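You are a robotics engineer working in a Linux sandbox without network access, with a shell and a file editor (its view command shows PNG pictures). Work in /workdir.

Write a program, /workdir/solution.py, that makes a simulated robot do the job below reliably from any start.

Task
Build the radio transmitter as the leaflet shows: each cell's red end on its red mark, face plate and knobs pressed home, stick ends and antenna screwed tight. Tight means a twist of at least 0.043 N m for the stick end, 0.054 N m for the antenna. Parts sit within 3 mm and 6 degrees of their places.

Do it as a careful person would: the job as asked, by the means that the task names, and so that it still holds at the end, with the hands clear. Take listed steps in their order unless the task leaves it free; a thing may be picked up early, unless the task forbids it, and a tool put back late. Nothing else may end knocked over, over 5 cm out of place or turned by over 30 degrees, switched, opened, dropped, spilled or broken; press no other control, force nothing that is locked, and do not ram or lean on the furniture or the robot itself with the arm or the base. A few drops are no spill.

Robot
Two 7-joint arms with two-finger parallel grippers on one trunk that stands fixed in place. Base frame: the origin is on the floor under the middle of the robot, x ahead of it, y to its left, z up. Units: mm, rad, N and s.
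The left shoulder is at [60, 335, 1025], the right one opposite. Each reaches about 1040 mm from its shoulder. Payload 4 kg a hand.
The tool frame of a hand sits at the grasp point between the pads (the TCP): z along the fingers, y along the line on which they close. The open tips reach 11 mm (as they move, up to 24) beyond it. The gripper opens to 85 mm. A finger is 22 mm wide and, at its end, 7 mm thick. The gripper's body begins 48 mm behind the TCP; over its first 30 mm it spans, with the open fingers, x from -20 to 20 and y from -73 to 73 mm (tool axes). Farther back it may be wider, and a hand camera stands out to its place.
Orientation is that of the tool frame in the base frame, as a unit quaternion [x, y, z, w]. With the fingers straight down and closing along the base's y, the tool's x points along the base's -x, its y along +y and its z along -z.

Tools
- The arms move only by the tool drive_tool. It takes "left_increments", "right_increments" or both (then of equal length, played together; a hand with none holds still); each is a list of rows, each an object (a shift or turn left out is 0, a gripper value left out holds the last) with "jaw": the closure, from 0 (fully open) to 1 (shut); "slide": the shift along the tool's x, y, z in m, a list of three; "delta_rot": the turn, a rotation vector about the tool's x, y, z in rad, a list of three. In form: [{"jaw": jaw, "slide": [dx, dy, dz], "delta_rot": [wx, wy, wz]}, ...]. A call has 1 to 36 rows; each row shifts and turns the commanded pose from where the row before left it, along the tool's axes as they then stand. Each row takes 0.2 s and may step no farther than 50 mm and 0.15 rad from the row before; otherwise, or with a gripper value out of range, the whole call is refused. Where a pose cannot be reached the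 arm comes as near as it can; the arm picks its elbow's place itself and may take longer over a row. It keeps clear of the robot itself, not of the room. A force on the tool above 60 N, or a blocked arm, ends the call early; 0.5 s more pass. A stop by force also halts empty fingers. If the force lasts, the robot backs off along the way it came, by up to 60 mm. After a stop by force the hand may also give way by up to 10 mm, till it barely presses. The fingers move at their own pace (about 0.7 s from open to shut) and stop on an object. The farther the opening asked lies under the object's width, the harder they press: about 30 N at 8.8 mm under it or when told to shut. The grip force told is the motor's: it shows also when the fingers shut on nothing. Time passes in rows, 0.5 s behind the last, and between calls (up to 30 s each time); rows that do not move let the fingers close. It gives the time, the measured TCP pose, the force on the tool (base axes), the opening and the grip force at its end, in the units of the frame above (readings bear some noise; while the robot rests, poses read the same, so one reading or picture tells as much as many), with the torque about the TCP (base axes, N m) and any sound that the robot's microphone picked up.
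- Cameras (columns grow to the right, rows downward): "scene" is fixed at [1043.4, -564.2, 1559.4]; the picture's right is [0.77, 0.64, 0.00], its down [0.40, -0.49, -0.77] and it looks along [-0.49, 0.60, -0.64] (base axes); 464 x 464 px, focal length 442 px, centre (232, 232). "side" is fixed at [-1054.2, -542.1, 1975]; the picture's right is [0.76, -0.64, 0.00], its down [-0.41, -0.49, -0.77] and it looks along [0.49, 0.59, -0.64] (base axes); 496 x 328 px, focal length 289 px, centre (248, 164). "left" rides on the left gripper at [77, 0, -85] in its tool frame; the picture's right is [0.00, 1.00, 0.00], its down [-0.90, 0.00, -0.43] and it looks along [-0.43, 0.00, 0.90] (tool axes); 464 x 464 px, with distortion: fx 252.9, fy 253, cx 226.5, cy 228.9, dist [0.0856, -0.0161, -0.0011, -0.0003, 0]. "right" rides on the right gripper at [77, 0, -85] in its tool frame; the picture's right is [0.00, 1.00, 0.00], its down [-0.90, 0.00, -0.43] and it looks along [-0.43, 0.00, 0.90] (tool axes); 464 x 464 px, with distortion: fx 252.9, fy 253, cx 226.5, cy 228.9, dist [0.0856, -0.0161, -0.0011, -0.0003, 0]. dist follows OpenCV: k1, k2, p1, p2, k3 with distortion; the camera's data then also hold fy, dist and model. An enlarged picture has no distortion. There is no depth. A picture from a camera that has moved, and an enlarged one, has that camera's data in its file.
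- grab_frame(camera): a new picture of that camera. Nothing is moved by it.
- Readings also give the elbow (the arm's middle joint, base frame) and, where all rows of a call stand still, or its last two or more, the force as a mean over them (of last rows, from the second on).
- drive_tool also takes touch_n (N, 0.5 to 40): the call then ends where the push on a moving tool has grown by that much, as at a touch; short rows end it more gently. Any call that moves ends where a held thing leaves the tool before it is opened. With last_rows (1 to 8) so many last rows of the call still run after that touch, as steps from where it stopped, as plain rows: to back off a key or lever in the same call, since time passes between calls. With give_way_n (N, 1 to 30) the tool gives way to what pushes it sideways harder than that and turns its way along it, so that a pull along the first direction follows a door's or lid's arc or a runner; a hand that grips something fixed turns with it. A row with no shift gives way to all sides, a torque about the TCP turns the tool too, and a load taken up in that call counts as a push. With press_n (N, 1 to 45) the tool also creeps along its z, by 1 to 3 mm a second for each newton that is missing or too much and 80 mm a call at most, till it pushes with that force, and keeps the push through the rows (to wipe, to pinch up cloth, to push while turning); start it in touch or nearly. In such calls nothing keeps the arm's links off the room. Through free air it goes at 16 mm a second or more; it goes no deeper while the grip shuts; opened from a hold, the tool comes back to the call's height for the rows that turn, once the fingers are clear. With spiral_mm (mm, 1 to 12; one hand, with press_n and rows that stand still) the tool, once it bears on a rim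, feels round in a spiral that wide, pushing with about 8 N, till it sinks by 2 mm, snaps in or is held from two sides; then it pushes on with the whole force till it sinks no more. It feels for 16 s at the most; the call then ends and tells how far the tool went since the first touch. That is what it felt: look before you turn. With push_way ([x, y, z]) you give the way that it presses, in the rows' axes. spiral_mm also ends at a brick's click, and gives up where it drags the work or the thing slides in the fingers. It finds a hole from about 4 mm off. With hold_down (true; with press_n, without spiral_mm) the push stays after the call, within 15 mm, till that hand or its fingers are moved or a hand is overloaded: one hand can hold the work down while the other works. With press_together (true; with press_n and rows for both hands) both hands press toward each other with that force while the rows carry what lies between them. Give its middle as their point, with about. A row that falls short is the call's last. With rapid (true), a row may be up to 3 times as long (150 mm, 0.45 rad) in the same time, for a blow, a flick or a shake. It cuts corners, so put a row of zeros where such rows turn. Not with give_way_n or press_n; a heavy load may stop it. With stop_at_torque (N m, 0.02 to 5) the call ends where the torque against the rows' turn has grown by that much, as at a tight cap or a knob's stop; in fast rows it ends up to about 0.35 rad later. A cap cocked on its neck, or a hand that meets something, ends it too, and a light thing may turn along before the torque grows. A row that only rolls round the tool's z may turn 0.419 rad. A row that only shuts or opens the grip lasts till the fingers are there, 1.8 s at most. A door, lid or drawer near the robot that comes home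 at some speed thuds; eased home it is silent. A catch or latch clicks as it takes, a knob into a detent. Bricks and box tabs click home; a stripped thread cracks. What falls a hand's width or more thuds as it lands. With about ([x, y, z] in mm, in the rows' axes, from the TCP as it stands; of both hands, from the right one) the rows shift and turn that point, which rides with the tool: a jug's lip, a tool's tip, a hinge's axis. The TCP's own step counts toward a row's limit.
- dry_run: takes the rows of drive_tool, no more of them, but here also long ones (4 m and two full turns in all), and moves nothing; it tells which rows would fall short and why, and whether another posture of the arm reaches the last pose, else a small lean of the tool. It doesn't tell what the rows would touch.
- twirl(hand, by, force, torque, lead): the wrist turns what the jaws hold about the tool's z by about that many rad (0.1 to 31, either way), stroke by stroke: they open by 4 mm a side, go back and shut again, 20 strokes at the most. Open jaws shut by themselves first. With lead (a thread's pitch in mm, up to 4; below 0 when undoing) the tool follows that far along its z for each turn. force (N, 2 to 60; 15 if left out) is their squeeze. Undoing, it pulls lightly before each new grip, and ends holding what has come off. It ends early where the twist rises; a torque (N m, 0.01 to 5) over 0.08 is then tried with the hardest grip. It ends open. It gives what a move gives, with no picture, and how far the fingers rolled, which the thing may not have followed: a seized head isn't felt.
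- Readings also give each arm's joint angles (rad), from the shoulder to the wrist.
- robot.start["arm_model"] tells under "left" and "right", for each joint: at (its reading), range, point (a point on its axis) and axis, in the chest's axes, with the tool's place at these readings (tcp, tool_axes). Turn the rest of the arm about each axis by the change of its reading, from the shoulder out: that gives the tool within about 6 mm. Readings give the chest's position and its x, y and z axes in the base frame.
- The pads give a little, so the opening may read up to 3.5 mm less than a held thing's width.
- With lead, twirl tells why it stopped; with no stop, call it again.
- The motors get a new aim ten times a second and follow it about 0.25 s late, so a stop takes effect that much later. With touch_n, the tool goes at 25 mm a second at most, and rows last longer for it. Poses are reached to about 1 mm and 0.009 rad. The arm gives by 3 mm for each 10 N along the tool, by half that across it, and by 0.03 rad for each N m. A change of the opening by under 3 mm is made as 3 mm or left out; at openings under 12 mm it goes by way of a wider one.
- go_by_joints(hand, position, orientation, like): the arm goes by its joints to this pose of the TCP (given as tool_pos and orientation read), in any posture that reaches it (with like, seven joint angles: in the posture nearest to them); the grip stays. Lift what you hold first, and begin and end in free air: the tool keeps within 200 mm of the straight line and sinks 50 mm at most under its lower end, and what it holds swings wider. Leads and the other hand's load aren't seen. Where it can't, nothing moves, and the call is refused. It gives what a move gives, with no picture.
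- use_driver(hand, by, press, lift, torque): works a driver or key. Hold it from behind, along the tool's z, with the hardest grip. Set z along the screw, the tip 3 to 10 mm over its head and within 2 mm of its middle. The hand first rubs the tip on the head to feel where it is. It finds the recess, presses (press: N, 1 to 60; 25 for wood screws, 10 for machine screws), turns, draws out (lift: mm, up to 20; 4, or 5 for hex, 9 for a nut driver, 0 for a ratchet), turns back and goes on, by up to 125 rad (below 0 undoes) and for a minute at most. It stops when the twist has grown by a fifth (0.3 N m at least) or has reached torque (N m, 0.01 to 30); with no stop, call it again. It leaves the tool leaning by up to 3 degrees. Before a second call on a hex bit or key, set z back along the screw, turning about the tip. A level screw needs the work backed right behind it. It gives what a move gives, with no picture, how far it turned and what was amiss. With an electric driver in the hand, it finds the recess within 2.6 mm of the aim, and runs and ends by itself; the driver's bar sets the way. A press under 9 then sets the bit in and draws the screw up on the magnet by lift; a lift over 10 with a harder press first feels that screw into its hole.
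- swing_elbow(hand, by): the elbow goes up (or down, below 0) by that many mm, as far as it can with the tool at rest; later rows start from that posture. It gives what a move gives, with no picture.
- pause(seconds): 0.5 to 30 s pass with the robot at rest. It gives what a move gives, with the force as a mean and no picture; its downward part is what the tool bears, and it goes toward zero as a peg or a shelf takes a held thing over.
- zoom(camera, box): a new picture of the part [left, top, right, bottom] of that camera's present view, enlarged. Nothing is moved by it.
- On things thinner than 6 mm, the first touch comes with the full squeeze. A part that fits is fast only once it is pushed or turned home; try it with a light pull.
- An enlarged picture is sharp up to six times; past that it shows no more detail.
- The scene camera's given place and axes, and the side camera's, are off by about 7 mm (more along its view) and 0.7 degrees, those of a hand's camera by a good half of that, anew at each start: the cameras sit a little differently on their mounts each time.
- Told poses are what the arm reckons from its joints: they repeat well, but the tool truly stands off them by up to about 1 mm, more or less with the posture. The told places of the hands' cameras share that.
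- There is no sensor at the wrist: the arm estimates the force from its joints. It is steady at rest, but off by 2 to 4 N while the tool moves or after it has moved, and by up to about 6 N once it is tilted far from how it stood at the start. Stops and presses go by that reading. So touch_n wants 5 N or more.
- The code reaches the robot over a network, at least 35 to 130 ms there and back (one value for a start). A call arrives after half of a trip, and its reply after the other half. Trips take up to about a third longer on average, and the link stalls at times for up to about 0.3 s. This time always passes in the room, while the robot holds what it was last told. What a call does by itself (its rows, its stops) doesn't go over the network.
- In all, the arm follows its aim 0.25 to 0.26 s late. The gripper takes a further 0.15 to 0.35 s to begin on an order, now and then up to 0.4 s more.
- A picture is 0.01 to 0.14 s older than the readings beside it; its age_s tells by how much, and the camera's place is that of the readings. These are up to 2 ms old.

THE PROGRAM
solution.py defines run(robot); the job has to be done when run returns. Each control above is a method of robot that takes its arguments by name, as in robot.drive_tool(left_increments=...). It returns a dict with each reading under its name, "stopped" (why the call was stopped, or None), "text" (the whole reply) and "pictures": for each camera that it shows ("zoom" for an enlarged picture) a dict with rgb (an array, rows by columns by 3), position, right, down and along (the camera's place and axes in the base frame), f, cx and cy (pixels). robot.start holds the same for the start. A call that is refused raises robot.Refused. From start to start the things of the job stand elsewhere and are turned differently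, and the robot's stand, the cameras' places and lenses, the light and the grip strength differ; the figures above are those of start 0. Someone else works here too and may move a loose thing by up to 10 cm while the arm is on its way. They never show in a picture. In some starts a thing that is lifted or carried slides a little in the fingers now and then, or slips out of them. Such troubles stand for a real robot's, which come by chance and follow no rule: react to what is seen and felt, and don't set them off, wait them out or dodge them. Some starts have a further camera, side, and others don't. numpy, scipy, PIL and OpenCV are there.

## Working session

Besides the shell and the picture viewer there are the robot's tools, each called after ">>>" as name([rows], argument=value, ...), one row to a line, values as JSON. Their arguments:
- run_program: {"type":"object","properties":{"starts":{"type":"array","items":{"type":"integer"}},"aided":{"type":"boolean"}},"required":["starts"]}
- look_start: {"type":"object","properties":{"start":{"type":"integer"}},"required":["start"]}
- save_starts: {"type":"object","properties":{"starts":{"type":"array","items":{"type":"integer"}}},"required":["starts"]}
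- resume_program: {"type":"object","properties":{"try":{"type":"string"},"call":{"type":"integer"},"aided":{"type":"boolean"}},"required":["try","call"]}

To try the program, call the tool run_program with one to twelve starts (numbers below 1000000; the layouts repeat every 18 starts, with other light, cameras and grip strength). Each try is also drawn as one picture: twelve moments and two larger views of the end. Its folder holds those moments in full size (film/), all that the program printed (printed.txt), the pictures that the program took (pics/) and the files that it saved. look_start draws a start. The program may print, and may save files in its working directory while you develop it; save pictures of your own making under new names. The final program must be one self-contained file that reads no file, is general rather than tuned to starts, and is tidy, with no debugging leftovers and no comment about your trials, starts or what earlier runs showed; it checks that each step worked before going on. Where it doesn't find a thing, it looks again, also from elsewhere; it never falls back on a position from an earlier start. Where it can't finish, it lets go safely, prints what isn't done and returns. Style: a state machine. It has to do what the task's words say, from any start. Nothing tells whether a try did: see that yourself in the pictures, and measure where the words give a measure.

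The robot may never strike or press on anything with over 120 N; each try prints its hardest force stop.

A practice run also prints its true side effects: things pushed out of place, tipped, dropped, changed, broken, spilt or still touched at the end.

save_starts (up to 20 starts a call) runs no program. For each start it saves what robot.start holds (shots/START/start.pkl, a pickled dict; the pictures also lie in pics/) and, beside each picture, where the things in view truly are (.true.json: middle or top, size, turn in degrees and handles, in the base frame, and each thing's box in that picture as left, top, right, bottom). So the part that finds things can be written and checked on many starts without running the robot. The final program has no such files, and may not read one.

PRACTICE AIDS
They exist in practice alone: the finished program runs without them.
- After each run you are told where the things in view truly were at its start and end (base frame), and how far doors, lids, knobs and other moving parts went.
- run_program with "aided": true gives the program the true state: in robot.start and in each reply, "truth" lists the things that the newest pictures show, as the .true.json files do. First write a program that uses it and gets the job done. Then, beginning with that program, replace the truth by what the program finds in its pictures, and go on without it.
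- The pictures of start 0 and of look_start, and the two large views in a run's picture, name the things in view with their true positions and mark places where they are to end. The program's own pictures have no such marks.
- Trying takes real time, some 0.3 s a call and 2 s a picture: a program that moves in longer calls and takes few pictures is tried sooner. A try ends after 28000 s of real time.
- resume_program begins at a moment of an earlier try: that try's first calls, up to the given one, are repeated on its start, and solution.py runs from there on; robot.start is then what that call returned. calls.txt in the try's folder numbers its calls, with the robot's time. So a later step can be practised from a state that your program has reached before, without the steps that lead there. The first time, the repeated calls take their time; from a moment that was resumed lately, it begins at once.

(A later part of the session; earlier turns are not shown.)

```bash
cd /workdir; cat src/c_product.py src/d_arm.py
```

```text
# ---------------------------------------------------------------- the product

UPRIGHT, LYING, FLIPPED = np.eye(4), spin(Y, 90), spin(Y, 180)
ROUND = 24


@dataclass(eq=False)
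class Kind:
    name: str
    colour: str                 # that of its first solid
    solids: list                # convex point sets
    outlines: list
    widths: tuple               # along x, y, z; 0 where it is not to be gripped
    holds: tuple                # heights of the points that the pads may close on, the best first
    turns: int                  # how many turns about z give the same thing
    entry: float                # how far it sinks into its seat before it is fastened
    rests: tuple = (UPRIGHT, LYING)
    twins: tuple = ()           # turns that leave its silhouette about the same
    mark: Outline = None        # what tells the twins apart
    depths: tuple = (7, 4, 1.5)  # how far the finger tips may pass the point, the best first
    fastening: str = 'set'
    drop: float = 0.0           # how far over its seat it may be let go
    thread: tuple = (0, 0)      # turns to go, pitch
    flutes: tuple = None        # count, radius, lowest and highest z

    def __post_init__(self):
        self.points = np.vstack(self.solids)
        self.middle = (self.points.min(0) + self.points.max(0)) / 2
        self.size = np.ptp(self.points, axis=0).max()
        self.spare = self.thread[0] * self.thread[1]  # the thread's length
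        self.skin = np.vstack([block(*zip(solid.min(0), solid.max(0)), 12) for solid in self.solids])


@dataclass(eq=False)
class Thing:
    kind: Kind
    pose: np.ndarray
    fitted: bool = False

    @property
    def middle(self):
        return at(self.pose, self.kind.middle)

    @property
    def solids(self):
        return [moved(self.pose, solid) for solid in self.kind.solids]


def module(name, colour, half, height, face, long_axis):
    body = corners((-half[0], half[0]), (-half[1], half[1]), (0, height))
    middle = body.mean(0)
    bevelled = np.vstack([body - 1.1 * np.sign(body - middle) * (1 - axis) for axis in (X, Y, Z)])
    mark = Outline(oblong(*face, height), 'pale' if colour == 'yellow' else 'either', Z)
    return Kind(name, colour, [body], [Outline(bevelled, colour), mark], (2 * half[0], 2 * half[1], height),
                (height - 4, height / 2, 4), 2, 10, rests=(UPRIGHT, spin(long_axis, 90), swing(long_axis, Z)),
                twins=tuple(spin(long_axis, turn) for turn in (90, 180, 270)), mark=mark, drop=4)


def knob(name, colour, look, core, radius, height):
    body = lathe((radius, 0), (radius, height))
    outlines = [Outline(body, look, rough=0.35), Outline(ring(radius, height, 36), 'either', Z, rough=0.35),
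                Outline(ring(radius, 0, 36), 'either', -Z, rough=0.35)]
    return Kind(name, colour, [body], outlines, (0, 2 * core, height), (11, 5), ROUND, 10,
                twins=(FLIPPED,), mark=Outline(ring(3.2, 0), 'either', -Z), fastening='press', drop=3)


def make_gimbal():
    dome = lathe(*[(np.sqrt(16.3 ** 2 - (z - 26) ** 2), z) for z in np.linspace(25, 41.8, 9)])
    body, stud = corners((-21, 21), (-21, 21), (0, 25)), lathe((2.3, 43), (2.3, 52))
    outlines = [Outline(oblong(20.85, 20.85, 24.5), 'either', Z), Outline(dome, 'dark'),
                Outline(lathe((3.85, 41.3), (3.85, 42.8)), 'pale'), Outline(stud, 'pale', keep=lambda p: p[:, 2] > 46)]
    return Kind('stick gimbal', 'black', [dome, body, stud], outlines, (0, 42, 0), (20, 12), 4, 10, drop=4)


def make_cell():
    green, red = lathe((8.9, 0), (8.9, 53)), lathe((8.9, 53), (8.9, 63.6))
    outlines = [Outline(green, 'green', keep=lambda p: p[:, 2] < 52), Outline(red, 'red', keep=lambda p: p[:, 2] > 54)]
    return Kind('cell', 'green', [green, red], outlines, (0, 18, 0), (32.5,), ROUND, 11,
                rests=(LYING,), twins=(FLIPPED,), depths=(3, 2, 1), drop=6)


def make_plate():
    sheet, handle = corners((-90, 90), (-85, 85), (0, 3)), corners((-8.3, 15.7), (-7, 7), (3, 21))
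    outlines = [Outline(oblong(90.2, 85.2, 3), 'either', Z), Outline(oblong(15, 29, 3, (-65.2, 5)), 'dark', Z),
                Outline(oblong(10.6, 24.2, 3, (-65.2, 5)), 'pale', Z)]
    outlines += [Outline(ring(24.1, 3, 48, (30, y)), 'dark', Z) for y in (-47.1, 47.1)]
    return Kind('face plate', None, [sheet, handle], outlines, (0, 14, 0), (16,), 1, 15, rests=(UPRIGHT,),
                fastening='press')


def make_stick_end():
    body, cap = lathe((6.9, 0), (6.9, 21)), lathe((7.35, 21), (7.35, 24), (6.5, 25))
    return Kind('stick end', 'red', [body, cap], [Outline(body, 'red'), Outline(cap, 'red')], (0, 15, 25), (20, 12, 5),
                ROUND, 6, rests=(UPRIGHT, spin(Y, 87)), twins=(FLIPPED,), mark=Outline(ring(2.9, 0), 'either', -Z),
                fastening='screw', thread=(6, 0.8), flutes=(20, 6.7, 3, 17))


def make_antenna():
    rod, base = lathe((6.65, 12.5), (6.65, 42), (4.9, 85), (3, 88)), lathe((7, 0), (7, 12))
    return Kind('antenna', 'black', [rod, base], [Outline(rod, 'dark')], (0, 14, 0), (30, 44), ROUND, 8,
                twins=(FLIPPED,), fastening='screw', thread=(3, 1.0), flutes=(20, 6.8, 2, 10))


RADIO = module('radio module', 'yellow', (20, 11), 21, (14, 8), X)
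DISPLAY = module('display module', 'blue', (12.9, 26.9), 26, (10.55, 24.1), Y)
MENU_KNOB = knob('menu knob', 'orange', 'orange', 13.3, 14.3, 16)
TRIM_KNOB = knob('trim knob', 'teal', 'cool', 8, 8.65, 17)
GIMBAL, CELL, PLATE, STICK_END, ANTENNA = make_gimbal(), make_cell(), make_plate(), make_stick_end(), make_antenna()

# The frame of the case has its origin in the middle of its underside.
POCKETS = [((29.4, 0), 20.6, 11.6), ((30.2, 47), 21.6, 21.6), ((30.2, -47), 21.6, 21.6), ((-65.1, 5), 13.6, 27.6)]
BAYS = [(-21, 40), (-21, -40)]
POSTS = [(-64, -62.1), (73, 62.1), (73, -62.1)]
AERIAL = (74, 0)
FRAMES = [Outline(oblong(x + rim, y + rim, 14, centre), look, Z)
          for centre, x, y in POCKETS for rim, look in ((3.1, 'pale'), (0, 'dark'))]
CASE = [Outline(corners((-90.1, 90.1), (-85.1, 85.1), (0, 32)), 'dark', keep=lambda p: p[:, 2] > 31.7)] \
    + FRAMES + [Outline(ring(7, 30.6, 24, centre), 'pale', Z) for centre in POSTS]


def fence(half_x, half_y, thickness, top, centre=(0, 0)):
    """The tops of four walls round an oblong."""
    x, y, half = half_x + thickness / 2, half_y + thickness / 2, thickness / 2
    return [oblong(half, y + half, top, np.add(centre, (side * x, 0))) for side in (-1, 1)] \
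        + [oblong(x + half, half, top, np.add(centre, (0, side * y))) for side in (-1, 1)]


CASE_TOPS = [oblong(90, 85, 4), *fence(86, 81, 4, 32), ring(5, 36, 12, AERIAL), ring(3, 47, 12, AERIAL)] \
    + [top for centre, x, y in POCKETS for top in fence(x, y, 3, 14, centre)] \
    + [top for centre in BAYS for top in (oblong(10, 34, 10, centre), *fence(9.6, 33.5, 3, 20.5, centre))] \
    + [ring(radius, z, 12, centre) for centre in POSTS for radius, z in ((7, 31), (3, 47))]
BOARD, TABLE = oblong(145, 300, 0, (-20, 0)), -12
BOARD_TOPS = [BOARD, *fence(92, 87, 8, 12)] \
    + [oblong(20, 2, 4, (-115, y + side)) for y in (-199, -261) for side in (-11.7, 11.7)] \
    + [oblong(80, 6, 12, (25, 205 + side)) for side in (-62, 62)]


def leaflet(red_ends):
    """The seats in the leaflet's order, as kinds and poses in the case."""
    radio, *gimbals, display = (shift(*centre, 4) for centre, _, _ in POCKETS)
    cells = [shift(*bay, 19) @ spin(Z, 90 * end) @ LYING @ shift(0, 0, -32.5) for bay, end in zip(BAYS, red_ends)]
    return [(RADIO, radio), *((GIMBAL, pose) for pose in gimbals), *((CELL, pose) for pose in cells),
            (DISPLAY, display), (PLATE, shift(0, 0, 32)), *((STICK_END, pose @ shift(0, 0, 42)) for pose in gimbals),
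            *((kind, shift(*post, 37)) for kind, post in zip((MENU_KNOB, TRIM_KNOB, TRIM_KNOB), POSTS)),
            (ANTENNA, shift(*AERIAL, 36))]


def finger_patches(width):
    """The light side of each finger's pad holder: its long edges, its front and its rear."""
    front, sideways = tip_length(width) - 4.2, LYING[:3, :3].T
    patches = []
    for side in (-1, 1):
        y = side * (width / 2 + 4.07)
        patches += [Outline(oblong(15, 2.54, 11, (16 - front, y)) @ sideways, 'pale', X,
                            lambda p: abs(p[:, 2] - front + 16) < 14.9),
                    Outline(oblong(0.2, 2.5, 11, (0.2 - front, y - 0.9 * side)) @ sideways, 'either', X,
                            lambda p: p[:, 2] > front - 0.01),
                    Outline(oblong(0.2, 2, 11, (33.7 - front, y)) @ sideways, 'either', X,
                            lambda p: p[:, 2] < front - 33.89)]
    return patches


# ---------------------------------------------------------------- the arms

SWIVEL = np.radians(25)


def tip_length(width):
    """How far the finger tips stand beyond the TCP at this opening."""
    return np.sqrt(57.5 ** 2 - (width / 2 - 5.7) ** 2) - 32.7


def finger_points(width):
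    tip, half = tip_length(width), width / 2
    one = np.vstack([block((-11, 11), (half, half + 7), (tip - 4, tip), 4.5),
                     block((-11, 11), (half, half + 7), (tip - 24, tip - 11), 7.5),
                     block((-8, 8), (half + 8, half + 12.5), (tip - 31, tip - 9), 5.5)])
    return np.vstack([one, one * [1, -1, 1]])


def hand_points(width):
    tip, half = tip_length(width), width / 2
    knuckle = block((-16, 16), (half + 10, half + 30), (tip - 55, tip - 36), 16)
    return np.vstack([knuckle, knuckle * [1, -1, 1], block((-18, 18), (-70, 70), (-70, -50), 20),
                      block((-54, -36), (-14, 14), (-120, -76), 20), block((66, 98), (-13, 13), (-105, -77), 17),
                      block((40, 86), (-44, 44), (-150, -122), 25), ring(38, -90, 12), ring(45, -180, 12)])


class Chain:
    """Closed-form inverse kinematics of an arm with a ball shoulder and a ball wrist."""

    def __init__(self, model, chest):
        points, axes = np.array(model['point'], float), np.array(model['axis'], float)
        tool = np.array(model['tool_axes'], float).T
        self.shoulder = np.r_[points[0, :2], points[1, 2]] + chest
        self.upper, self.fore = norm(points[3] - points[1]), norm(points[5] - points[3])
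        self.hand = norm(model['tcp'] - points[5])
        for i in range(6, -1, -1):
            back = spin(axes[i], -np.degrees(model['at'][i]))[:3, :3]
            axes[i + 1:], tool = axes[i + 1:] @ back.T, back @ tool
        self.signs = np.round([axes[i, 1 if i % 2 else 2] for i in range(7)])
        self.tool = np.round(tool)

    @staticmethod
    def euler(m):
        return (np.arctan2(m[..., 1, 2], m[..., 0, 2]), np.arccos(np.clip(m[..., 2, 2], -1, 1)),
                np.arctan2(m[..., 2, 1], -m[..., 2, 0]))

    def posture(self, poses):
        """The joint angles at these poses, and the distance from the shoulder to the wrist."""
        way = poses[..., :3, 3] - self.hand * poses[..., :3, 2] - self.shoulder
        span, way = norm(way, axis=-1, keepdims=True), unit(way)
        up = unit(Z - way * way[..., 2:])
        bend = up * np.cos(SWIVEL) + np.sign(self.shoulder[1]) * np.cross(up, way) * np.sin(SWIVEL)
        reach = np.clip(span, 150, self.upper + self.fore - 0.1)
        along = (self.upper ** 2 - self.fore ** 2 + reach ** 2) / (2 * reach)
        elbow = along * way + np.sqrt(self.upper ** 2 - along ** 2) * bend
        upper, fore, hinge = unit(elbow), unit(reach * way - elbow), np.cross(bend, way)
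        q1, q2, q3 = self.euler(np.stack([np.cross(hinge, upper), hinge, upper], -1))
        q5, q6, q7 = self.euler(np.stack([np.cross(hinge, fore), hinge, fore], -2) @ poses[..., :3, :3] @ self.tool.T)
        flip = abs(q5) > 2.1
        q5, q6, q7 = wrapped(q5 + np.pi * flip), np.where(flip, -q6, q6), wrapped(q7 + np.pi * flip)
        q4 = np.radians(angle_between(upper, fore))
        return np.stack([q1, q2, q3, q4, q5, q6, q7], -1) * self.signs, span[..., 0]

    def strain(self, poses):
        """How awkward these poses are; infinite where they should not be used."""
        joints, span = self.posture(poses)
        q5, q6, q7 = np.moveaxis(abs(joints[..., 4:]), -1, 0)
        spare = self.upper + self.fore - span
        excess = np.stack([(60 - spare) / 45, (400 - span) / 80, (q5 - 1.3) / 0.7, (0.6 - q6) / 0.4,
                           (q6 - 1.6) / 0.3, (q7 - 2.3) / 0.55])
        return np.where(excess.max(0) > 1, np.inf, (np.maximum(excess, 0) ** 2).sum(0))

    def track(self, joints, poses):
        """The wrist's three joints, followed without a break from these angles through the poses."""
        wrists = [joints[4:]]
        for wrist in self.posture(np.array(poses))[0][:, 4:]:
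            steps = wrapped(np.array([wrist, wrist * [1, -1, 1] + [np.pi, 0, np.pi]]) - wrists[-1])
            wrists.append(wrists[-1] + steps[abs(steps).sum(1).argmin()])
        return np.array(wrists)


class Arm:
    def __init__(self, robot, side):
        self.robot, self.side = robot, side
        self.chain = Chain(robot.start['arm_model'][side], robot.start['chest position'])
        self.heard = ''
        self.read(robot.start)
        self.aim = self.pose
        self.told_mount = inv(self.pose) @ camera_pose(robot.start['pictures'][side])
        self.mount, self.balance = self.told_mount, np.full(3, 1 / 130, np.float32)
        self.outward = np.sign(self.chain.shoulder[1])
        self.rest = shift(self.chain.shoulder + [390, 50 * self.outward, -25]) @ spin(Z, 150 * self.outward) @ FLIPPED

    def read(self, reply):
        rotation = Rotation.from_quat(reply[self.side + '_orientation']).as_matrix()
        self.pose = frame(rotation, reply[self.side + '_tool_pos'])
        self.joints = np.array(reply[self.side + '_joint angles'])
        self.width = reply[self.side + '_width']
        self.heard += ' '.join(text for text in reply['text'].split('\n') if text.startswith('heard'))

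    def follow(self, steps, **options):
        """Plays poses and openings (numbers) in turn; tells whether a touch or a search ended it."""
        for first in range(0, len(steps), 36):
            rows = []
            for step in steps[first:first + 36]:
                if np.ndim(step):
                    change, self.aim = inv(self.aim) @ step, step
                    rows.append({'slide': (change[:3, 3] / 1000).tolist(), 'delta_rot': turn_of(change).tolist()})
                else:
                    rows.append({'jaw': float(np.clip(1 - step / 85, 0, 1))})
            try:
                reply = self.robot.drive_tool(**{self.side + '_increments': rows}, **options)
            except self.robot.Refused as refusal:
                self.aim = self.pose
                raise Setback(f'a move was refused: {refusal}')
            self.read(reply)
            short = 'out of reach' in reply['text']
            felt = 'touch_n' in options or 'press_n' in options
            self.aim = blend(self.aim, self.pose, 1 if short or reply['stopped'] or 'press_n' in options else 0.4)
            if short or (reply['stopped'] and not felt):
                raise Setback(f"the {self.side} arm {reply['stopped'] or 'fell short'}")
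            if reply['stopped']:
                return True
        return False

    def go(self, goal, stride=40.0, **options):
        return self.follow(line(self.aim, goal, stride), **options)

    def settle(self, goal):
        """Goes to the goal, and again while the tool stands beside it."""
        for _ in range(3):
            self.go(goal, 8)
            if norm((self.pose - goal)[:2, 3]) < 0.5:
                return

    def grip(self, width):
        self.follow([width])

    def press(self, force, steps=None, **options):
        """Pushes straight down with this force, at rest or through the given poses."""
        way = (-Z @ self.aim[:3, :3]).tolist()
        return self.follow(steps or [self.aim] * 5, press_n=force, push_way=way, **options)

    def snaps_under(self, *forces):
        """Pushes with these forces in turn till a snap has been heard, and tells whether one has."""
        for force in forces:
            if 'snap' not in self.heard:
                self.press(force)
        return 'snap' in self.heard

    def holds(self, width):
        return abs(self.width + 1 - width) < 3.5

    def jump(self, goal):
        """Goes by the joints, into the posture that the plans count on."""
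        try:
            reply = self.robot.go_by_joints(
                hand=self.side, position=goal[:3, 3].tolist(), like=self.chain.posture(goal)[0].tolist(),
                orientation=Rotation.from_matrix(goal[:3, :3]).as_quat().tolist())
        except self.robot.Refused as refusal:
            raise Setback(f'a move was refused: {refusal}')
        self.read(reply)
        self.aim = self.pose if reply['stopped'] else goal
        if reply['stopped']:
            raise Setback(f"the {self.side} arm {reply['stopped']}")

    def strain(self, poses):
        """How awkward these poses are, with the other arm at rest; infinite where they should not be used."""
        across = -self.outward * poses[..., 1, 3]
        return self.chain.strain(poses) + np.where(across > 190, np.inf, np.maximum(across, 0) / 200)

    def drawn_in(self, pose):
        """The pose, brought toward the shoulder if the arm would be stretched too far."""
        excess = self.chain.posture(pose)[1] - (self.chain.upper + self.chain.fore - 12)
        return shift(1.1 * max(excess, 0) * unit((self.chain.shoulder - pose[:3, 3]) * [1, 1, 0])) @ pose

    def glide(self, start, goal):
        """A straight path that leaves the wrist in its planned posture, or None."""
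        lean = swing(start[:3, 2], goal[:3, 2])
        roll = np.degrees(turn_of(inv(lean @ start) @ goal)[2])
        for turn in (roll, roll - 360 * np.sign(roll)):
            tilt = turn_of(lean)
            count = int(max(norm(goal[:3, 3] - start[:3, 3]) / 40, (norm(tilt) + abs(np.radians(turn))) / 0.13)) + 1
            path = [frame((spin(tilt, np.degrees(t)) @ start @ spin(Z, turn * t))[:3, :3],
                          (1 - t) * start[:3, 3] + t * goal[:3, 3]) for t in np.arange(1, count + 1) / count]
            wrists = self.chain.track(self.joints, path)
            if (abs(wrists).max(0) < [2.6, 1.98, 2.97]).all() and abs(np.diff(wrists, axis=0)).max() < 0.8 \
                    and abs(wrists[-1] - self.chain.posture(goal)[0][4:]).max() < 0.1:
                return path
        return None

    def fly(self, goal):
        path = self.glide(self.aim, goal)
        self.follow(path) if path else self.jump(goal)

    def picture(self, point=None, size=None):
        """An undistorted picture of the whole view, or of a square of this size round the point."""
        box = [0, 0, PIXELS, PIXELS]
        if point is not None:
            lens = self.robot.start['pictures'][self.side]
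            x, y, depth = at(inv(self.pose @ self.mount), point)
            half = np.clip(lens['f'] * size / depth / 2, PIXELS / 12 + 1, PIXELS / 2)
            middle = np.clip(lens['f'] * np.array([x, y]) / depth + [lens['cx'], lens['cy']], half, PIXELS - half)
            box = np.r_[middle - half, middle + half].astype(int).tolist()
        return View(self, self.robot.zoom(camera=self.side, box=box)['pictures']['zoom'])

    def viewpoints(self, point, direction, distance):
        """The tool poses, one for each roll, at which the camera sees the point along this direction."""
        camera = shift(point - distance * unit(direction)) @ swing(Z, unit(direction))
        return np.array([camera @ spin(Z, roll) @ spin(X, -8) @ inv(self.mount) for roll in range(0, 360, 15)])
```

```bash
cd /workdir; cat src/e_bench.py src/f_plan.py
```

```text
# ---------------------------------------------------------------- the bench and what lies on it

GRID = np.array([900, 1100])
CELL_X, CELL_Y = np.indices(GRID) - GRID[:, None, None] / 2
# how high other people's things may stand beside and behind the board
UNKNOWN = np.float32(np.maximum(np.interp(abs(CELL_Y) - BOARD[:, 1].max(), [2, 16, 36, 52, 110], [TABLE, 45, 55, 95, 105]),
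                                np.interp(CELL_X - BOARD[:, 0].max(), [55, 160], [TABLE, 95])))
# spreads of the fits: of a new thing, of one that lies flat, of one seen before, ...
LOOSE, FLAT, NEARBY = (8, 8, 4, 10, 10, 25), (4, 4, 0.15, 0.2, 0.2, 10), (4, 4, 0.2, 0.3, 0.3, 8)
# ... of one in the hand, of one in its seat, and of the case
IN_HAND, IN_SEAT, IN_NEST = (1.5, 0.3, 1.5, 0.7, 5, 0.7), (0.8, 0.8, 1, 1.5, 1.5, 2), (1.5, 1.5, 0.3, 0.1, 0.1, 1)
SURE, FOUND = 0.7, 0.5  # the least scores of a fit and of a search


def heights_of(tops):
    """A map in the board's frame, one cell a mm, of how high these convex things stand."""
    heights = np.full(GRID, TABLE, np.float32)
    for top in sorted(tops, key=lambda points: points[:, 2].max()):
        cells = np.rint(top[:, :2] + GRID / 2).astype(np.int32)[:, ::-1]
        cv2.fillConvexPoly(heights, cv2.convexHull(np.ascontiguousarray(cells)), float(top[:, 2].max()))
    return heights


def widened(heights, margin):
    return cv2.dilate(heights, cv2.getStructuringElement(cv2.MORPH_ELLIPSE, (2 * margin + 1,) * 2))


def look_up(heights, points):
    cells = np.clip(points[..., :2] + GRID / 2 + 0.5, 0, GRID - 1).astype(int)
    return heights[cells[..., 0], cells[..., 1]]


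def blobs(view, kind, hidden, height):
    """The points at this height where the view has a patch of the kind's colour and size."""
    mask = np.uint8(view.map(kind.colour) * (1 - hidden) > 0.35)
    if kind is DISPLAY:
        mask = cv2.morphologyEx(mask, cv2.MORPH_CLOSE, np.ones((13, 13), np.uint8))
    extent = np.sort(np.ptp(kind.solids[0], axis=0))
    for contour in cv2.findContours(mask, cv2.RETR_CCOMP, cv2.CHAIN_APPROX_NONE)[0]:
        pixel, size, _ = cv2.minAreaRect(contour)
        point = view.ground(np.array(pixel), height)
        short, long = np.sort(size) * at(inv(view.camera), point)[2] / view.f
        if 0.5 * extent[0] < short < 1.9 * extent[1] and long < 1.9 * extent[2] and cv2.contourArea(contour, True) < 0:
            yield point


def mark_evidence(views, thing):
    """1 if the pictures show the thing's mark where its pose puts it, -1 if they don't, 0 if they can't."""
    mark, votes = thing.kind.mark, 0
    for view in views if mark else ():
        to_camera = inv(view.camera) @ thing.pose
        for _, points, pixels, _ in trace(view, [mark], to_camera, View.shows):
            centre = mark.points.mean(0)
            inside, outside = (view.pixels(moved(to_camera, points + step * unit(points - centre))) for step in (-1.5, 1.6))
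            if np.percentile(norm(inside - outside, axis=1), 10) > 2:
                inside, outside = (np.nan_to_num([view.read(view.rgb[..., i], side).mean() for i in range(3)])
                                   for side in (inside, outside))
                votes += 1 if norm(inside - outside) > 0.2 * norm(outside) else -1
    return np.sign(votes)


def flute_pattern(view, kind, seat):
    """The light and dark of the flutes that face the camera, along the girth of the seated part."""
    _, radius, low, high = kind.flutes
    pose = fit([view], kind.outlines, seat, IN_SEAT)[0]
    x, y, _ = at(inv(seat), view.camera[:3, 3])
    angles, heights = np.meshgrid(np.arctan2(y, x) + np.linspace(-0.9, 0.9, 100), np.linspace(low, high, 12))
    points = np.stack([radius * np.cos(angles), radius * np.sin(angles), heights], -1)
    profile = np.nan_to_num(view.colours(moved(pose, points))).sum((0, 2))
    return unit(gaussian_filter1d(profile, 1.5) - gaussian_filter1d(profile, 7))


class Bench:
    def __init__(self, case):
        self.case = self.board = case
        self.things = []

    def local(self, points):
        return moved(inv(self.board), points)

    def move_case(self, motion):
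        self.case = motion @ self.case
        for thing in self.things:
            if thing.fitted:
                thing.pose = motion @ thing.pose

    def heights(self, things):
        return heights_of(BOARD_TOPS + [self.local(moved(self.case, top)) for top in CASE_TOPS]
                          + [self.local(solid) for thing in things for solid in thing.solids])

    def floor(self, without=None):
        """The heights of all that a small part may lie on."""
        return self.heights([thing for thing in self.things
                             if (thing.fitted or thing.kind is PLATE) and thing is not without])

    def clearance(self, heights, poses, points):
        """For each pose, how far these points that ride with it stay over the heights."""
        points = moved(inv(self.board) @ poses, points)
        return (points[..., 2] - look_up(heights, points)).min(-1)

    def sight(self, heights, load=None):
        """A test of which points a view shows past the hand, its load and things of these heights."""
        def shows(view, local):
            rays = local[:, None] - np.arange(3, 60, 2.5)[:, None] * unit(local)[:, None]
            free = view.shows(local) & (self.clearance(heights, view.camera, rays) > -1)
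            if load is not None:
                cover = view.stencil([moved(inv(view.camera), solid) for solid in load.solids], 4)
                free &= view.read(cover, view.pixels(local)) < 0.5
            return free
        return shows

    def level(self, floor, point):
        return self.board[2, 3] + np.median(look_up(floor, self.local(point + ring(4, 0, 7))))

    def rested(self, kind, turn, eye, point, floor):
        """The pose, turned so, in which the kind rests with its first solid on the ray from the eye to the point."""
        points, centre = moved(turn, kind.points), at(turn, kind.solids[0].mean(0))
        for _ in range(2):
            height = self.level(floor, point) + centre[2] - points[:, 2].min()
            point = eye + (point - eye) * (height - eye[2]) / (point - eye)[2]
        return shift(point - centre) @ turn

    def flattened(self, thing, floor):
        """The pose in which the thing lies flat, if it is near one."""
        kind, up = thing.kind, Z @ thing.pose[:3, :3]
        ups = np.vstack([np.eye(3), -np.eye(3)])
        if kind.turns == ROUND and abs(up[2]) < 0.5:
            slope = kind.rests[-1][2, 2]
            ups = np.array([np.r_[unit(up[:2]) * np.sqrt(1 - slope ** 2), slope]])
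        up = thing.pose[:3, :3] @ ups[(ups @ up).argmax()]
        pose = about(thing.middle, swing(up, Z)) @ thing.pose
        sink = self.level(floor, thing.middle) - moved(pose, kind.points)[:, 2].min()
        return shift(0, 0, sink) @ pose if abs(sink) < 5 and angle_between(up, Z) < 9 else None

    def refine(self, views, kind, guess, floor):
        """A score, and the thing as these views show it near the guess; lying flat counts as likelier."""
        shows = self.sight(floor)
        pose, score = fit(views, kind.outlines, guess, LOOSE, shows=shows)
        for flat in [self.flattened(Thing(kind, near), floor) for near in (pose, guess)]:
            if flat is not None:
                flat, support = fit(views, kind.outlines, flat, FLAT, shows=shows)
                if support + 0.15 > score:
                    pose, score = flat, support + 0.15
        return score, Thing(kind, pose)

    def recognise(self, views, kind, point, floor):
        """The ways in which a thing of this kind may lie near the point, as scores and things, the best first."""
        def ranked(turns):
            poses = (self.rested(kind, turn, views[0].camera[:3, 3], point, floor) for turn in turns)
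            fits = (fit(views[:1], kind.outlines, pose, (8, 8, 1, 4, 4, 25), (5, 3, 1.5)) for pose in poses)
            return [pose for pose, _ in sorted(fits, key=lambda found: -found[1])]

        def best_of(poses):
            return max((self.refine(views, kind, pose, floor) for pose in poses), key=lambda found: found[0])

        poses = []
        for rest in kind.rests:
            period = 360 / kind.turns if rest is UPRIGHT else 180 if kind.mark else 360
            poses += ranked(spin(Z, yaw) @ rest for yaw in np.arange(0, period, 18))[:2]
        best = best_of(poses)
        if best[0] < 1:
            tilted = [spin(axis, 20) @ frame(pose[:3, :3], 0) for axis in ring(1, 0, 6) for pose in poses]
            best = max(best, best_of(ranked(tilted)[:3]), key=lambda found: found[0])
        return self.weigh(views, best[1], floor)

    def weigh(self, views, thing, floor):
        """Of the thing and its twins, those that the views leave possible, with their scores, the best first."""
        kind = thing.kind
        ways = [self.refine(views, kind, thing.pose @ about(kind.middle, twin), floor) for twin in (UPRIGHT, *kind.twins)]
        odds = np.array([score + 0.3 * mark_evidence(views, way) for score, way in ways])
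        return [ways[i] for i in np.argsort(-odds) if odds[i] > odds.max() - 0.15]

    def beyond_board(self, point):
        offset = abs(self.local(point[None])[0] - BOARD.mean(0)) - np.ptp(BOARD, axis=0) / 2
        return norm(np.maximum(offset[:2], 0))

    def leads(self, view, kind, thorough):
        """Points where a thing of this kind may lie that is not known yet; at first only on the bare board."""
        known = [thing for thing in self.things if not thorough or thing.kind.colour == kind.colour
                 or not (thing.fitted or thing.kind is PLATE)]
        solids = [solid for thing in known for solid in thing.solids] + [moved(self.case, CASE[0].points)] * (not thorough)
        hidden = np.maximum(view.hand(), view.stencil([moved(inv(view.camera), solid) for solid in solids], 1))
        points = blobs(view, kind, hidden, self.board[2, 3] + (30 if kind.colour == 'black' else 8))
        return sorted((point for point in points if self.beyond_board(point) < (160 if thorough else 35)),
                      key=self.beyond_board)


# ---------------------------------------------------------------- planning

LEANS = np.arange(-13, 15) * 90 / 7
GOOD_ENOUGH, DETOUR = 5.0, 3.0
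WIDE_GAP, NARROW_GAP, RELEASE_GAP = 5.0, 2.5, 2.0


@dataclass
class Move:
    """One hand takes a thing at one tool pose and lets it go at another."""
    thing: Thing
    arm: Arm
    take: np.ndarray
    put: np.ndarray
    width: float
    gap: float          # between each open finger and the thing
    cost: float         # infinite if it can't be made
    to_seat: bool
    rise: float = 0.0   # how far over its place the thing has to be let go


@cache
def grasps(kind):
    """Tool poses in the kind's frame, the widths there, and how poor each grasp is."""
    found = []
    for axis, width in zip((X, Y, Z), kind.widths):
        if not width:
            continue
        endwise = axis is Z
        ahead = X if endwise else -Z
        signs = (1, -1) if endwise or kind.turns == 1 else (1,)
        leans = [0] if endwise and kind.turns == ROUND else LEANS
        holds = [kind.middle[2]] if endwise else kind.holds
        for sign, lean, (i, hold), (j, depth) in product(signs, leans, enumerate(holds), enumerate(kind.depths)):
            tool = shift(*kind.solids[-1].mean(0)[:2], hold) @ spin(axis, lean) \
                @ frame(np.c_[np.cross(sign * axis, ahead), sign * axis, ahead], 0) @ shift(0, 0, depth - tip_length(width))
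            skin = moved(inv(tool), kind.skin)
            if ((skin[:, 2] < -42) & (abs(skin[:, 0]) < 24)).any():
                continue
            found.append((tool, width, 0.3 * i + 0.6 * j ** 2))
            slant = float(tool[2, 0] * tool[2, 2])
            corner_ways = () if kind.turns != ROUND else (1, -1) if endwise else (np.sign(slant),) * (abs(slant) > 0.35)
            found += [(tool @ shift(way * (3.5 + 0.65 * depth), 0, 0), width, 0.3 * (1 + i + j)) for way in corner_ways]
    return tuple(map(np.array, zip(*found)))


def variants(kind, pose):
    """The poses that look the same as this one; of a round thing, the first has its y axis level."""
    if kind.turns == ROUND:
        pose = pose @ spin(Z, np.degrees(np.arctan2(pose[2, 1], pose[2, 0])))
    return np.array([pose @ spin(Z, 360 * i / kind.turns) for i in range(kind.turns)])


class Planner:
    """Finds the ways to move one thing among the others."""

    def __init__(self, arms, bench, thing, ignored=None):
        self.arms, self.bench, self.thing, self.kind = arms, bench, thing, thing.kind
        self.heights = bench.heights([other for other in bench.things if other not in (thing, ignored)])
        self.tight, self.roomy, self.coarse = (widened(self.heights, margin) for margin in (1, 4, 7))

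    def fingers(self, heights, tools, width, gap):
        return self.bench.clearance(heights, tools, np.vstack([finger_points(width), finger_points(width + 2 * gap)]))

    def hover(self, pose, tools, width):
        """The tool poses raised till the finger tips are well clear of the thing at this pose."""
        tips = moved(tools, oblong(11, width / 2 + 7, tip_length(width)))[..., 2].min(-1)
        risk = -self.bench.clearance(UNKNOWN, tools, hand_points(width + 10))
        lifted = tools.copy()
        lifted[..., 2, 3] += np.maximum(moved(pose, self.kind.points)[:, 2].max() + 14 - tips,
                                        np.maximum(risk, self.kind.entry + 18))
        return lifted

    def costs(self, pose, tools, width, gap, drop):
        """For each arm and tool pose: the cost of holding the thing so at this pose; and the rise that it needs."""
        costs = np.array([arm.strain(tools) for arm in self.arms])
        rise, use = np.zeros(len(tools)), np.isfinite(costs).any(0)
        tools = tools[use]
        lifted = self.hover(pose, tools, width)
        costs[:, use] = np.maximum(costs[:, use], [arm.strain(lifted) for arm in self.arms])
        rise[use] = np.maximum(0.7 - self.fingers(self.tight, tools, width, gap), 0)
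        room = self.fingers(self.roomy, tools, width, gap) + rise[use]
        hand, risk = (self.bench.clearance(heights, tools, hand_points(width + 2 * gap)) for heights in (self.coarse, UNKNOWN))
        sight = unit(tip_length(width) * Z - self.arms[0].mount[:3, 3]) @ tools[:, 2, :3].T
        costs[:, use] += np.where((rise[use] > drop) | (hand < 4), np.inf, 0) + 0.15 * rise[use] \
            + np.clip((2.5 - room) / 3, 0, 0.8) + np.clip((20 - hand) / 20, 0, 1) + np.maximum(10 - risk, 0) / 6 \
            + 1.2 * (1 + sight) + (angle_between(tools[:, :3, 2], -Z) / 50) ** 2 + 5 * abs(tools[:, 2, 1])
        return costs, rise

    def options(self, pose, gap, drop=0.0):
        """The costs by arm, grasp and variant of holding the thing at this pose, and the tool poses."""
        poses, widths, _ = grasps(self.kind)
        tools = variants(self.kind, pose) @ poses[:, None]
        costs = np.full((len(self.arms), *tools.shape[:2]), np.inf)
        likely = (tools[..., 2, 2] < -0.56) & (abs(tools[..., 2, 1]) < 0.42)
        for width in np.unique(widths):
            use = likely & (widths == width)[:, None]
            if use.any():
                costs[:, use] = self.costs(pose, tools[use], width, gap, drop)[0]
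        return costs, tools

    def stations(self):
        """Poses at free spots of the board where the thing may be set down."""
        kind, stations = self.kind, []
        room = cv2.distanceTransform(np.uint8(self.heights == 0), cv2.DIST_L2, 3)
        worth = np.where(room > min(kind.size / 2, 25) + 10, np.minimum(room, 40) - 0.03 * abs(CELL_Y) - 0.08 * CELL_X, -np.inf)
        rests = [*kind.rests[:2], *[FLIPPED] * (kind.turns == ROUND and kind.mark is not None)]
        turns = [spin(Z, yaw) @ rest for rest in rests
                 for yaw in (np.arange(0, 360 / kind.turns, 15) if abs(rest[2, 2]) > 0.5 else range(0, 360, 30))]
        for _ in range(0 if kind is PLATE else 6):
            cell = np.unravel_index(worth.argmax(), GRID)
            if np.isfinite(worth[cell]):
                spot = np.array([CELL_X[cell], CELL_Y[cell], 0])
                worth[np.hypot(CELL_X - spot[0], CELL_Y - spot[1]) < 75] = -np.inf
                for turn in turns:
                    foot = np.r_[at(turn, kind.middle)[:2], moved(turn, kind.points)[:, 2].min()]
                    if self.bench.clearance(self.roomy, self.bench.board @ shift(spot - foot) @ turn, kind.points) > -1:
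                        stations.append(self.bench.board @ shift(spot - foot) @ turn)
        return stations

    def takes(self, gap, failures):
        """The options where the thing lies; tool poses like those that have failed cost more."""
        costs, tools = self.options(self.thing.pose, gap)
        for failure in failures:
            likeness = np.einsum('...ij,ij', tools[..., :3, :3], failure[:3, :3]) - 3
            costs += 2.5 * np.exp(6 * likeness - norm(tools[..., :3, 3] - failure[:3, 3], axis=-1) / 25)
        return costs + grasps(self.kind)[2][:, None], tools

    def cheapest(self, start, targets, onward, gap):
        totals = start[0].min(2) + np.array([costs.min(2) for costs, _ in targets]) + np.reshape(onward, (-1, 1, 1))
        target, arm, grasp = np.unravel_index(totals.argmin(), totals.shape)
        take, put = (tools[grasp, costs[arm, grasp].argmin()] for costs, tools in (start, targets[target]))
        return Move(self.thing, self.arms[arm], take, put, grasps(self.kind)[1][grasp], gap, totals.min(), onward[target] == 0)

    def to_seat(self, seat, gap, failures):
        """The first move on the cheapest way to the seat, with up to two stops between."""
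        start, targets = self.takes(gap, failures), [self.options(seat, RELEASE_GAP, self.kind.drop)]
        move = self.cheapest(start, targets, [0], gap)
        if move.cost < GOOD_ENOUGH or not np.isfinite(start[0]).any():
            return move
        targets += [self.options(station, WIDE_GAP) for station in self.stations()]
        costs = np.array([costs.min(2) for costs, _ in targets])
        links = np.array([(cost + costs + grasps(self.kind)[2]).min((1, 2)) for cost in costs]) + DETOUR
        onward = np.r_[0, links[1:, 0]]
        return self.cheapest(start, targets, np.r_[0, (links[1:] + onward).min(1)], gap)

    def away_from(self, point, gap, failures):
        """A move that takes the thing well away from the point, without changing the way that it rests."""
        stations = self.stations() + [self.thing.pose]
        onward = [np.inf if norm(pose[:2, 3] - point[:2]) < 140 else DETOUR + abs(pose[2, 2] - self.thing.pose[2, 2])
                  for pose in stations]
        return self.cheapest(self.takes(gap, failures), [self.options(pose, WIDE_GAP) for pose in stations], onward, gap)

    def upright_grips(self, seat, gap):
        """The options at the seat that grip the thing near its top, with little lean."""
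        costs, tools = self.options(seat, gap)
        poses, widths, poor = grasps(self.kind)
        good = (poses[:, 2, 2] < -0.75) & (widths == self.kind.widths[1])
        return np.where(good[:, None], costs + poor[:, None], np.inf), tools

    def stroke(self, seat):
        """The arm, the tool pose and the angle of the best clockwise stroke about the seat's axis."""
        costs, tools = self.upright_grips(seat, 4)
        best = (np.inf, None, None, None)
        for steps in range(2, 8):
            totals = np.max([np.roll(costs, i, 2) for i in range(steps + 1)], 0) + 16 / steps
            arm, grasp, variant = np.unravel_index(totals.argmin(), totals.shape)
            if totals.min() < best[0]:
                best = (totals.min(), self.arms[arm], tools[grasp, variant], steps * 360 / ROUND)
        if best[1] is None:
            raise Setback(f'no hand can turn the {self.kind.name}')
        return best[1:]

    def push(self, seat):
        """The arm and the tool pose at which the shut finger tips bear on the top of the seated thing."""
        costs, tools = self.upright_grips(seat, RELEASE_GAP)
        costs = costs + 8 * (1 + tools[..., 2, 2])
        if not np.isfinite(costs.min()):
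            raise Setback(f'no hand can press the {self.kind.name}')
        arm, grasp, variant = np.unravel_index(costs.argmin(), costs.shape)
        tool, knob = tools[grasp, variant], self.kind.solids[-1]
        corner = at(tool, [-8.5 * np.clip(tool[2, 0] / 0.15, -1, 1), 0, tip_length(0)])
        return self.arms[arm], shift(at(seat, [*knob.mean(0)[:2], knob[:, 2].max()]) - corner) @ tool


def next_move(arms, bench, thing, seat, failures):
    """The move that brings the thing nearer to its seat, or else one that takes a neighbour out of its way."""
    planner = Planner(arms, bench, thing)
    for gap in (WIDE_GAP, NARROW_GAP):
        move = planner.to_seat(seat, gap, failures)
        if np.isfinite(move.cost):
            return move
    neighbours = [other for other in bench.things if not other.fitted and other is not thing
                  and norm(other.middle - thing.middle) < 135]
    for other in sorted(neighbours, key=lambda other: norm(other.middle - thing.middle)):
        if np.isfinite(Planner(arms, bench, thing, other).to_seat(seat, NARROW_GAP, failures).cost):
            for gap in (WIDE_GAP, NARROW_GAP):
                move = Planner(arms, bench, other).away_from(thing.middle, gap, failures)
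                if np.isfinite(move.cost):
                    return move
    raise Setback(f'there is no way to take hold of the {thing.kind.name}')
```

```bash
cd /workdir; cat src/g_crew.py
```

```text
# ---------------------------------------------------------------- getting about and looking

OPEN = 85.0
LADEN_HEIGHT, EMPTY_HEIGHT, JUMP_HEIGHT = 60, 100, 190
FACING_DOWN = spin(Y, -25) @ spin(Z, 180) @ FLIPPED
# roll, heading and lean of the tool, and the camera's distance
CASE_VIEWS = [(180, 0, 25, 270), (90, -20, 25, 300), (10, 0, 12, 300), (260, -20, 25, 300)]


def slanted(degrees, count=8):
    """Downward directions that lean by this much to all sides."""
    return unit(ring(np.tan(np.radians(degrees)), -1, count))


class Crew:
    """Both arms at the bench: one works while the other rests."""

    def __init__(self, robot):
        self.arms = [Arm(robot, side) for side in ('left', 'right')]
        self.bench = self.busy = None
        self.load = self.hold = None  # the thing in the busy hand, and its pose in the tool's frame

    def bulk(self, *widths):
        """Points on the hand at these openings, and on its load."""
        points = [part(width) for width in widths for part in (finger_points, hand_points)]
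        return np.vstack(points + ([moved(self.hold, self.load.kind.skin)] if self.load else []))

    def roof(self):
        """The heights that a hand has to stay over on its way."""
        things = [thing for thing in self.bench.things if thing is not self.load]
        return np.maximum(widened(self.bench.heights(things), 12), UNKNOWN) + 8

    def over(self, heights, pose, points):
        return shift(0, 0, max(-self.bench.clearance(heights, pose, points), 0)) @ pose

    def travel(self, arm, goal, width=None):
        """Takes the hand up, across and down to the goal; on the way it opens to this width."""
        if self.busy not in (arm, None):
            self.withdraw()
        self.busy = arm
        width = width or arm.width
        roof, points = self.roof(), self.bulk(arm.width, width)
        cruise = 0 if norm((goal - arm.aim)[:3, 3]) < 110 else LADEN_HEIGHT if self.load else EMPTY_HEIGHT
        opening = [width] * bool(abs(width - arm.width) > 1.5)
        for extra in range(0, 151, 25):
            heights = np.maximum(roof + extra, cruise)
            start, end = (arm.drawn_in(self.over(heights, pose, points)) for pose in (arm.aim, goal))
            path = arm.glide(start, end)
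            if path is None:
                break
            if self.bench.clearance(roof, np.array(path), points).min() > -4:
                arm.follow(line(arm.aim, start) + opening + path + line(end, goal))
                return
        heights = np.full(GRID, JUMP_HEIGHT)
        start, end = (arm.drawn_in(self.over(heights, pose, np.zeros((1, 3)))) for pose in (arm.aim, goal))
        arm.follow(line(arm.aim, start) + opening)
        arm.jump(end)
        arm.go(goal)

    def stand_off(self, arm, tool, distance):
        """Takes the open hand to where it looks at what it would hold at this tool pose."""
        self.travel(arm, arm.drawn_in(self.over(self.roof(), tool @ shift(0, 0, -distance), self.bulk(OPEN))), OPEN)

    def put_down(self):
        """Lowers the load, if there is one, till it rests on something, and lets it go."""
        if self.load:
            self.load = None
            self.busy.go(shift(0, 0, -200) @ self.busy.aim, 4, touch_n=6)
            self.busy.grip(self.busy.width + 10)

    def withdraw(self):
        if self.busy and self.bench:
            self.travel(self.busy, self.busy.rest, OPEN)

    def viewpoint(self, point, directions, distance, arms=None):
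        """The arm and the tool pose that see the point best along one of these directions, or None."""
        heights = self.bench.heights([thing for thing in self.bench.things if norm(thing.middle - point) > 12])
        rays = point - np.arange(14, 140, 4.0)[:, None] * unit(directions)[:, None]
        hidden = self.bench.clearance(heights, np.eye(4), rays) < 0
        roof, points, best = self.roof(), self.bulk(OPEN), (np.inf, None)
        for arm, (direction, blocked) in product(arms or self.arms, zip(directions, hidden)):
            tools = arm.viewpoints(point, direction, distance)
            costs = arm.strain(tools) + 0.3 * abs(arm.chain.posture(tools)[0][:, 4:] - arm.joints[4:]).sum(1) \
                + np.where(self.bench.clearance(roof, tools, points) < 0, np.inf, 0) + (arm is not self.busy) + 5 * blocked
            if costs.min() < best[0]:
                best = (costs.min(), (arm, tools[costs.argmin()]))
        return best[1]

    def look(self, point, directions, size, distance=240, arms=None):
        """An enlarged picture of the point along one of these directions, or None if no hand gets there."""
        found = self.viewpoint(point, directions, distance, arms)
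        if found is None:
            return None
        self.travel(*found, OPEN)
        return self.busy.picture(point, size)

    def overview(self, spot):
        """A picture of all that lies round this spot of the board."""
        goal = shift(at(self.bench.board, [*spot, 200])) @ FACING_DOWN
        arm = min(self.arms, key=lambda arm: arm.strain(goal) + (arm is not self.busy))
        self.travel(arm, arm.drawn_in(goal), OPEN)
        return arm.picture()

    def calibrate(self):
        """Finds the case, and where each camera truly sits on its hand; gives the pictures of the case."""
        for arm in self.arms:
            arm.jump(arm.rest)
        self.bench = self.busy = None
        cases, views = [], []
        for arm in self.arms:
            goal = shift(560, 200 * arm.outward, 950) @ FACING_DOWN
            self.travel(arm, goal) if self.bench else arm.fly(goal)
            self.busy, fingers = arm, []
            for width, size in ((14, 70), (OPEN, 135)):
                arm.grip(width)
                fingers.append(arm.picture(arm.pose[:3, 3], size))
            fit_mount(arm, fingers)
            self.bench = self.bench or Bench(self.find_case(arm))
            views = self.case_views(arm)
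            cases.append(fit_mount_and_case(arm, fingers, views, self.bench.case))
        self.bench = Bench(blend(*cases, 0.5))
        return views

    def find_case(self, arm):
        for x, y in product((600, 520, 680), (40, 200, -120)):
            arm.fly(arm.drawn_in(shift(x, y * arm.outward, 960) @ FACING_DOWN))
            view = arm.picture()
            score, pose = max((search(view, FRAMES, height) for height in range(704, 801, 8)), key=lambda found: found[0])
            if score > FOUND:
                return pose
        raise Setback('the case is not to be seen')

    def case_views(self, arm):
        middle, views = at(self.bench.case, [0, 0, 18]), []
        for roll, heading, lean, distance in CASE_VIEWS:
            turn = spin(Z, arm.outward * heading) @ spin(Y, -lean) @ spin(Z, arm.outward * (roll - heading)) @ FLIPPED
            goal = shift(middle - at(turn @ arm.mount @ spin(X, 8), distance * Z)) @ turn
            if np.isfinite(arm.chain.strain(goal)):
                self.travel(arm, goal)
                views.append(arm.picture(middle, 250))
        return views


def finger_sights(fingers, mount):
    return [(view, finger_patches(min(view.width, OPEN)), lambda x: inv(mount(x)), lambda _, points: True)
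            for view in fingers]


def fit_mount(arm, fingers):
    """Corrects the camera's place on the hand till the fingers are where the pictures show them."""
    across = np.arange(-14, 15)
    tools = scatter(inv(arm.told_mount), across, across, np.arange(-18, 19, 1.5), [-1, 0, 1])
    scores = sum(agreement(view, patches, tools, 0.5) for view, patches, _, _ in finger_sights(fingers, None))
    guess = inv(tools[scores.argmax()])
    x, support = align(finger_sights(fingers, lambda x: nudge(x) @ guess), [3, 3, 3, 0.4, 0.4, 0.4], (1.5, 1.2, 1, 0.7, 0.5))
    arm.mount = nudge(x) @ guess
    if support < 0.4:
        raise Setback(f'the {arm.side} camera does not show its fingers')


def fit_mount_and_case(arm, fingers, views, guess):
    """Turns the camera about the fingers till all its pictures agree on one pose of the case, and gives that."""
    if len(views) < 2:
        raise Setback(f'the {arm.side} camera does not get round the case')
    across, first = np.arange(-10, 11), arm.mount
    cases = scatter(guess, across, across, [-8, -4, 0, 4, 8], [-2, -1, 0, 1, 2])
    guess = cases[agreement(views[0], FRAMES, inv(views[0].camera) @ cases, 0.8).argmax()]

    def mount(x):
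        return about([11, 0, 5], nudge(x[:6])) @ first

    def case(x):
        return guess @ nudge([*x[6:9], 0, 0, x[9]])

    sights = [(view, CASE, lambda x, tool=view.tool: inv(tool @ mount(x)) @ case(x), View.shows) for view in views]
    x, support = align(finger_sights(fingers, mount) + sights, [0.03] * 3 + [1, 1, 1, 5, 5, 5, 2], (4, 3, 3, 2, 1.5, 1, 0.7))
    if support < 0.5:
        raise Setback(f'the {arm.side} camera does not show the case')
    arm.mount = mount(x)
    wood = moved(case(x), corners(range(-150, 111, 10), (-104, -100, 100, 104), [0]))
    arm.balance = np.float32(WOOD / np.nanmedian(np.vstack([view.colours(wood) for view in views]), axis=0))
    return case(x)


def red_ends(views, case):
    """For each cell's bay, to which side along the case's y its red mark lies."""
    def redness(bay, side):
        mark = moved(case, corners(range(-6, 7, 2), range(-4, 5, 2), [10]) + [bay[0], bay[1] + 27 * side, 0])
        red, green, _ = np.nanmean(np.vstack([view.colours(mark) for view in views]), axis=0)
        return red / green

    return [max((-1, 1), key=lambda side: redness(bay, side)) for bay in BAYS]
```

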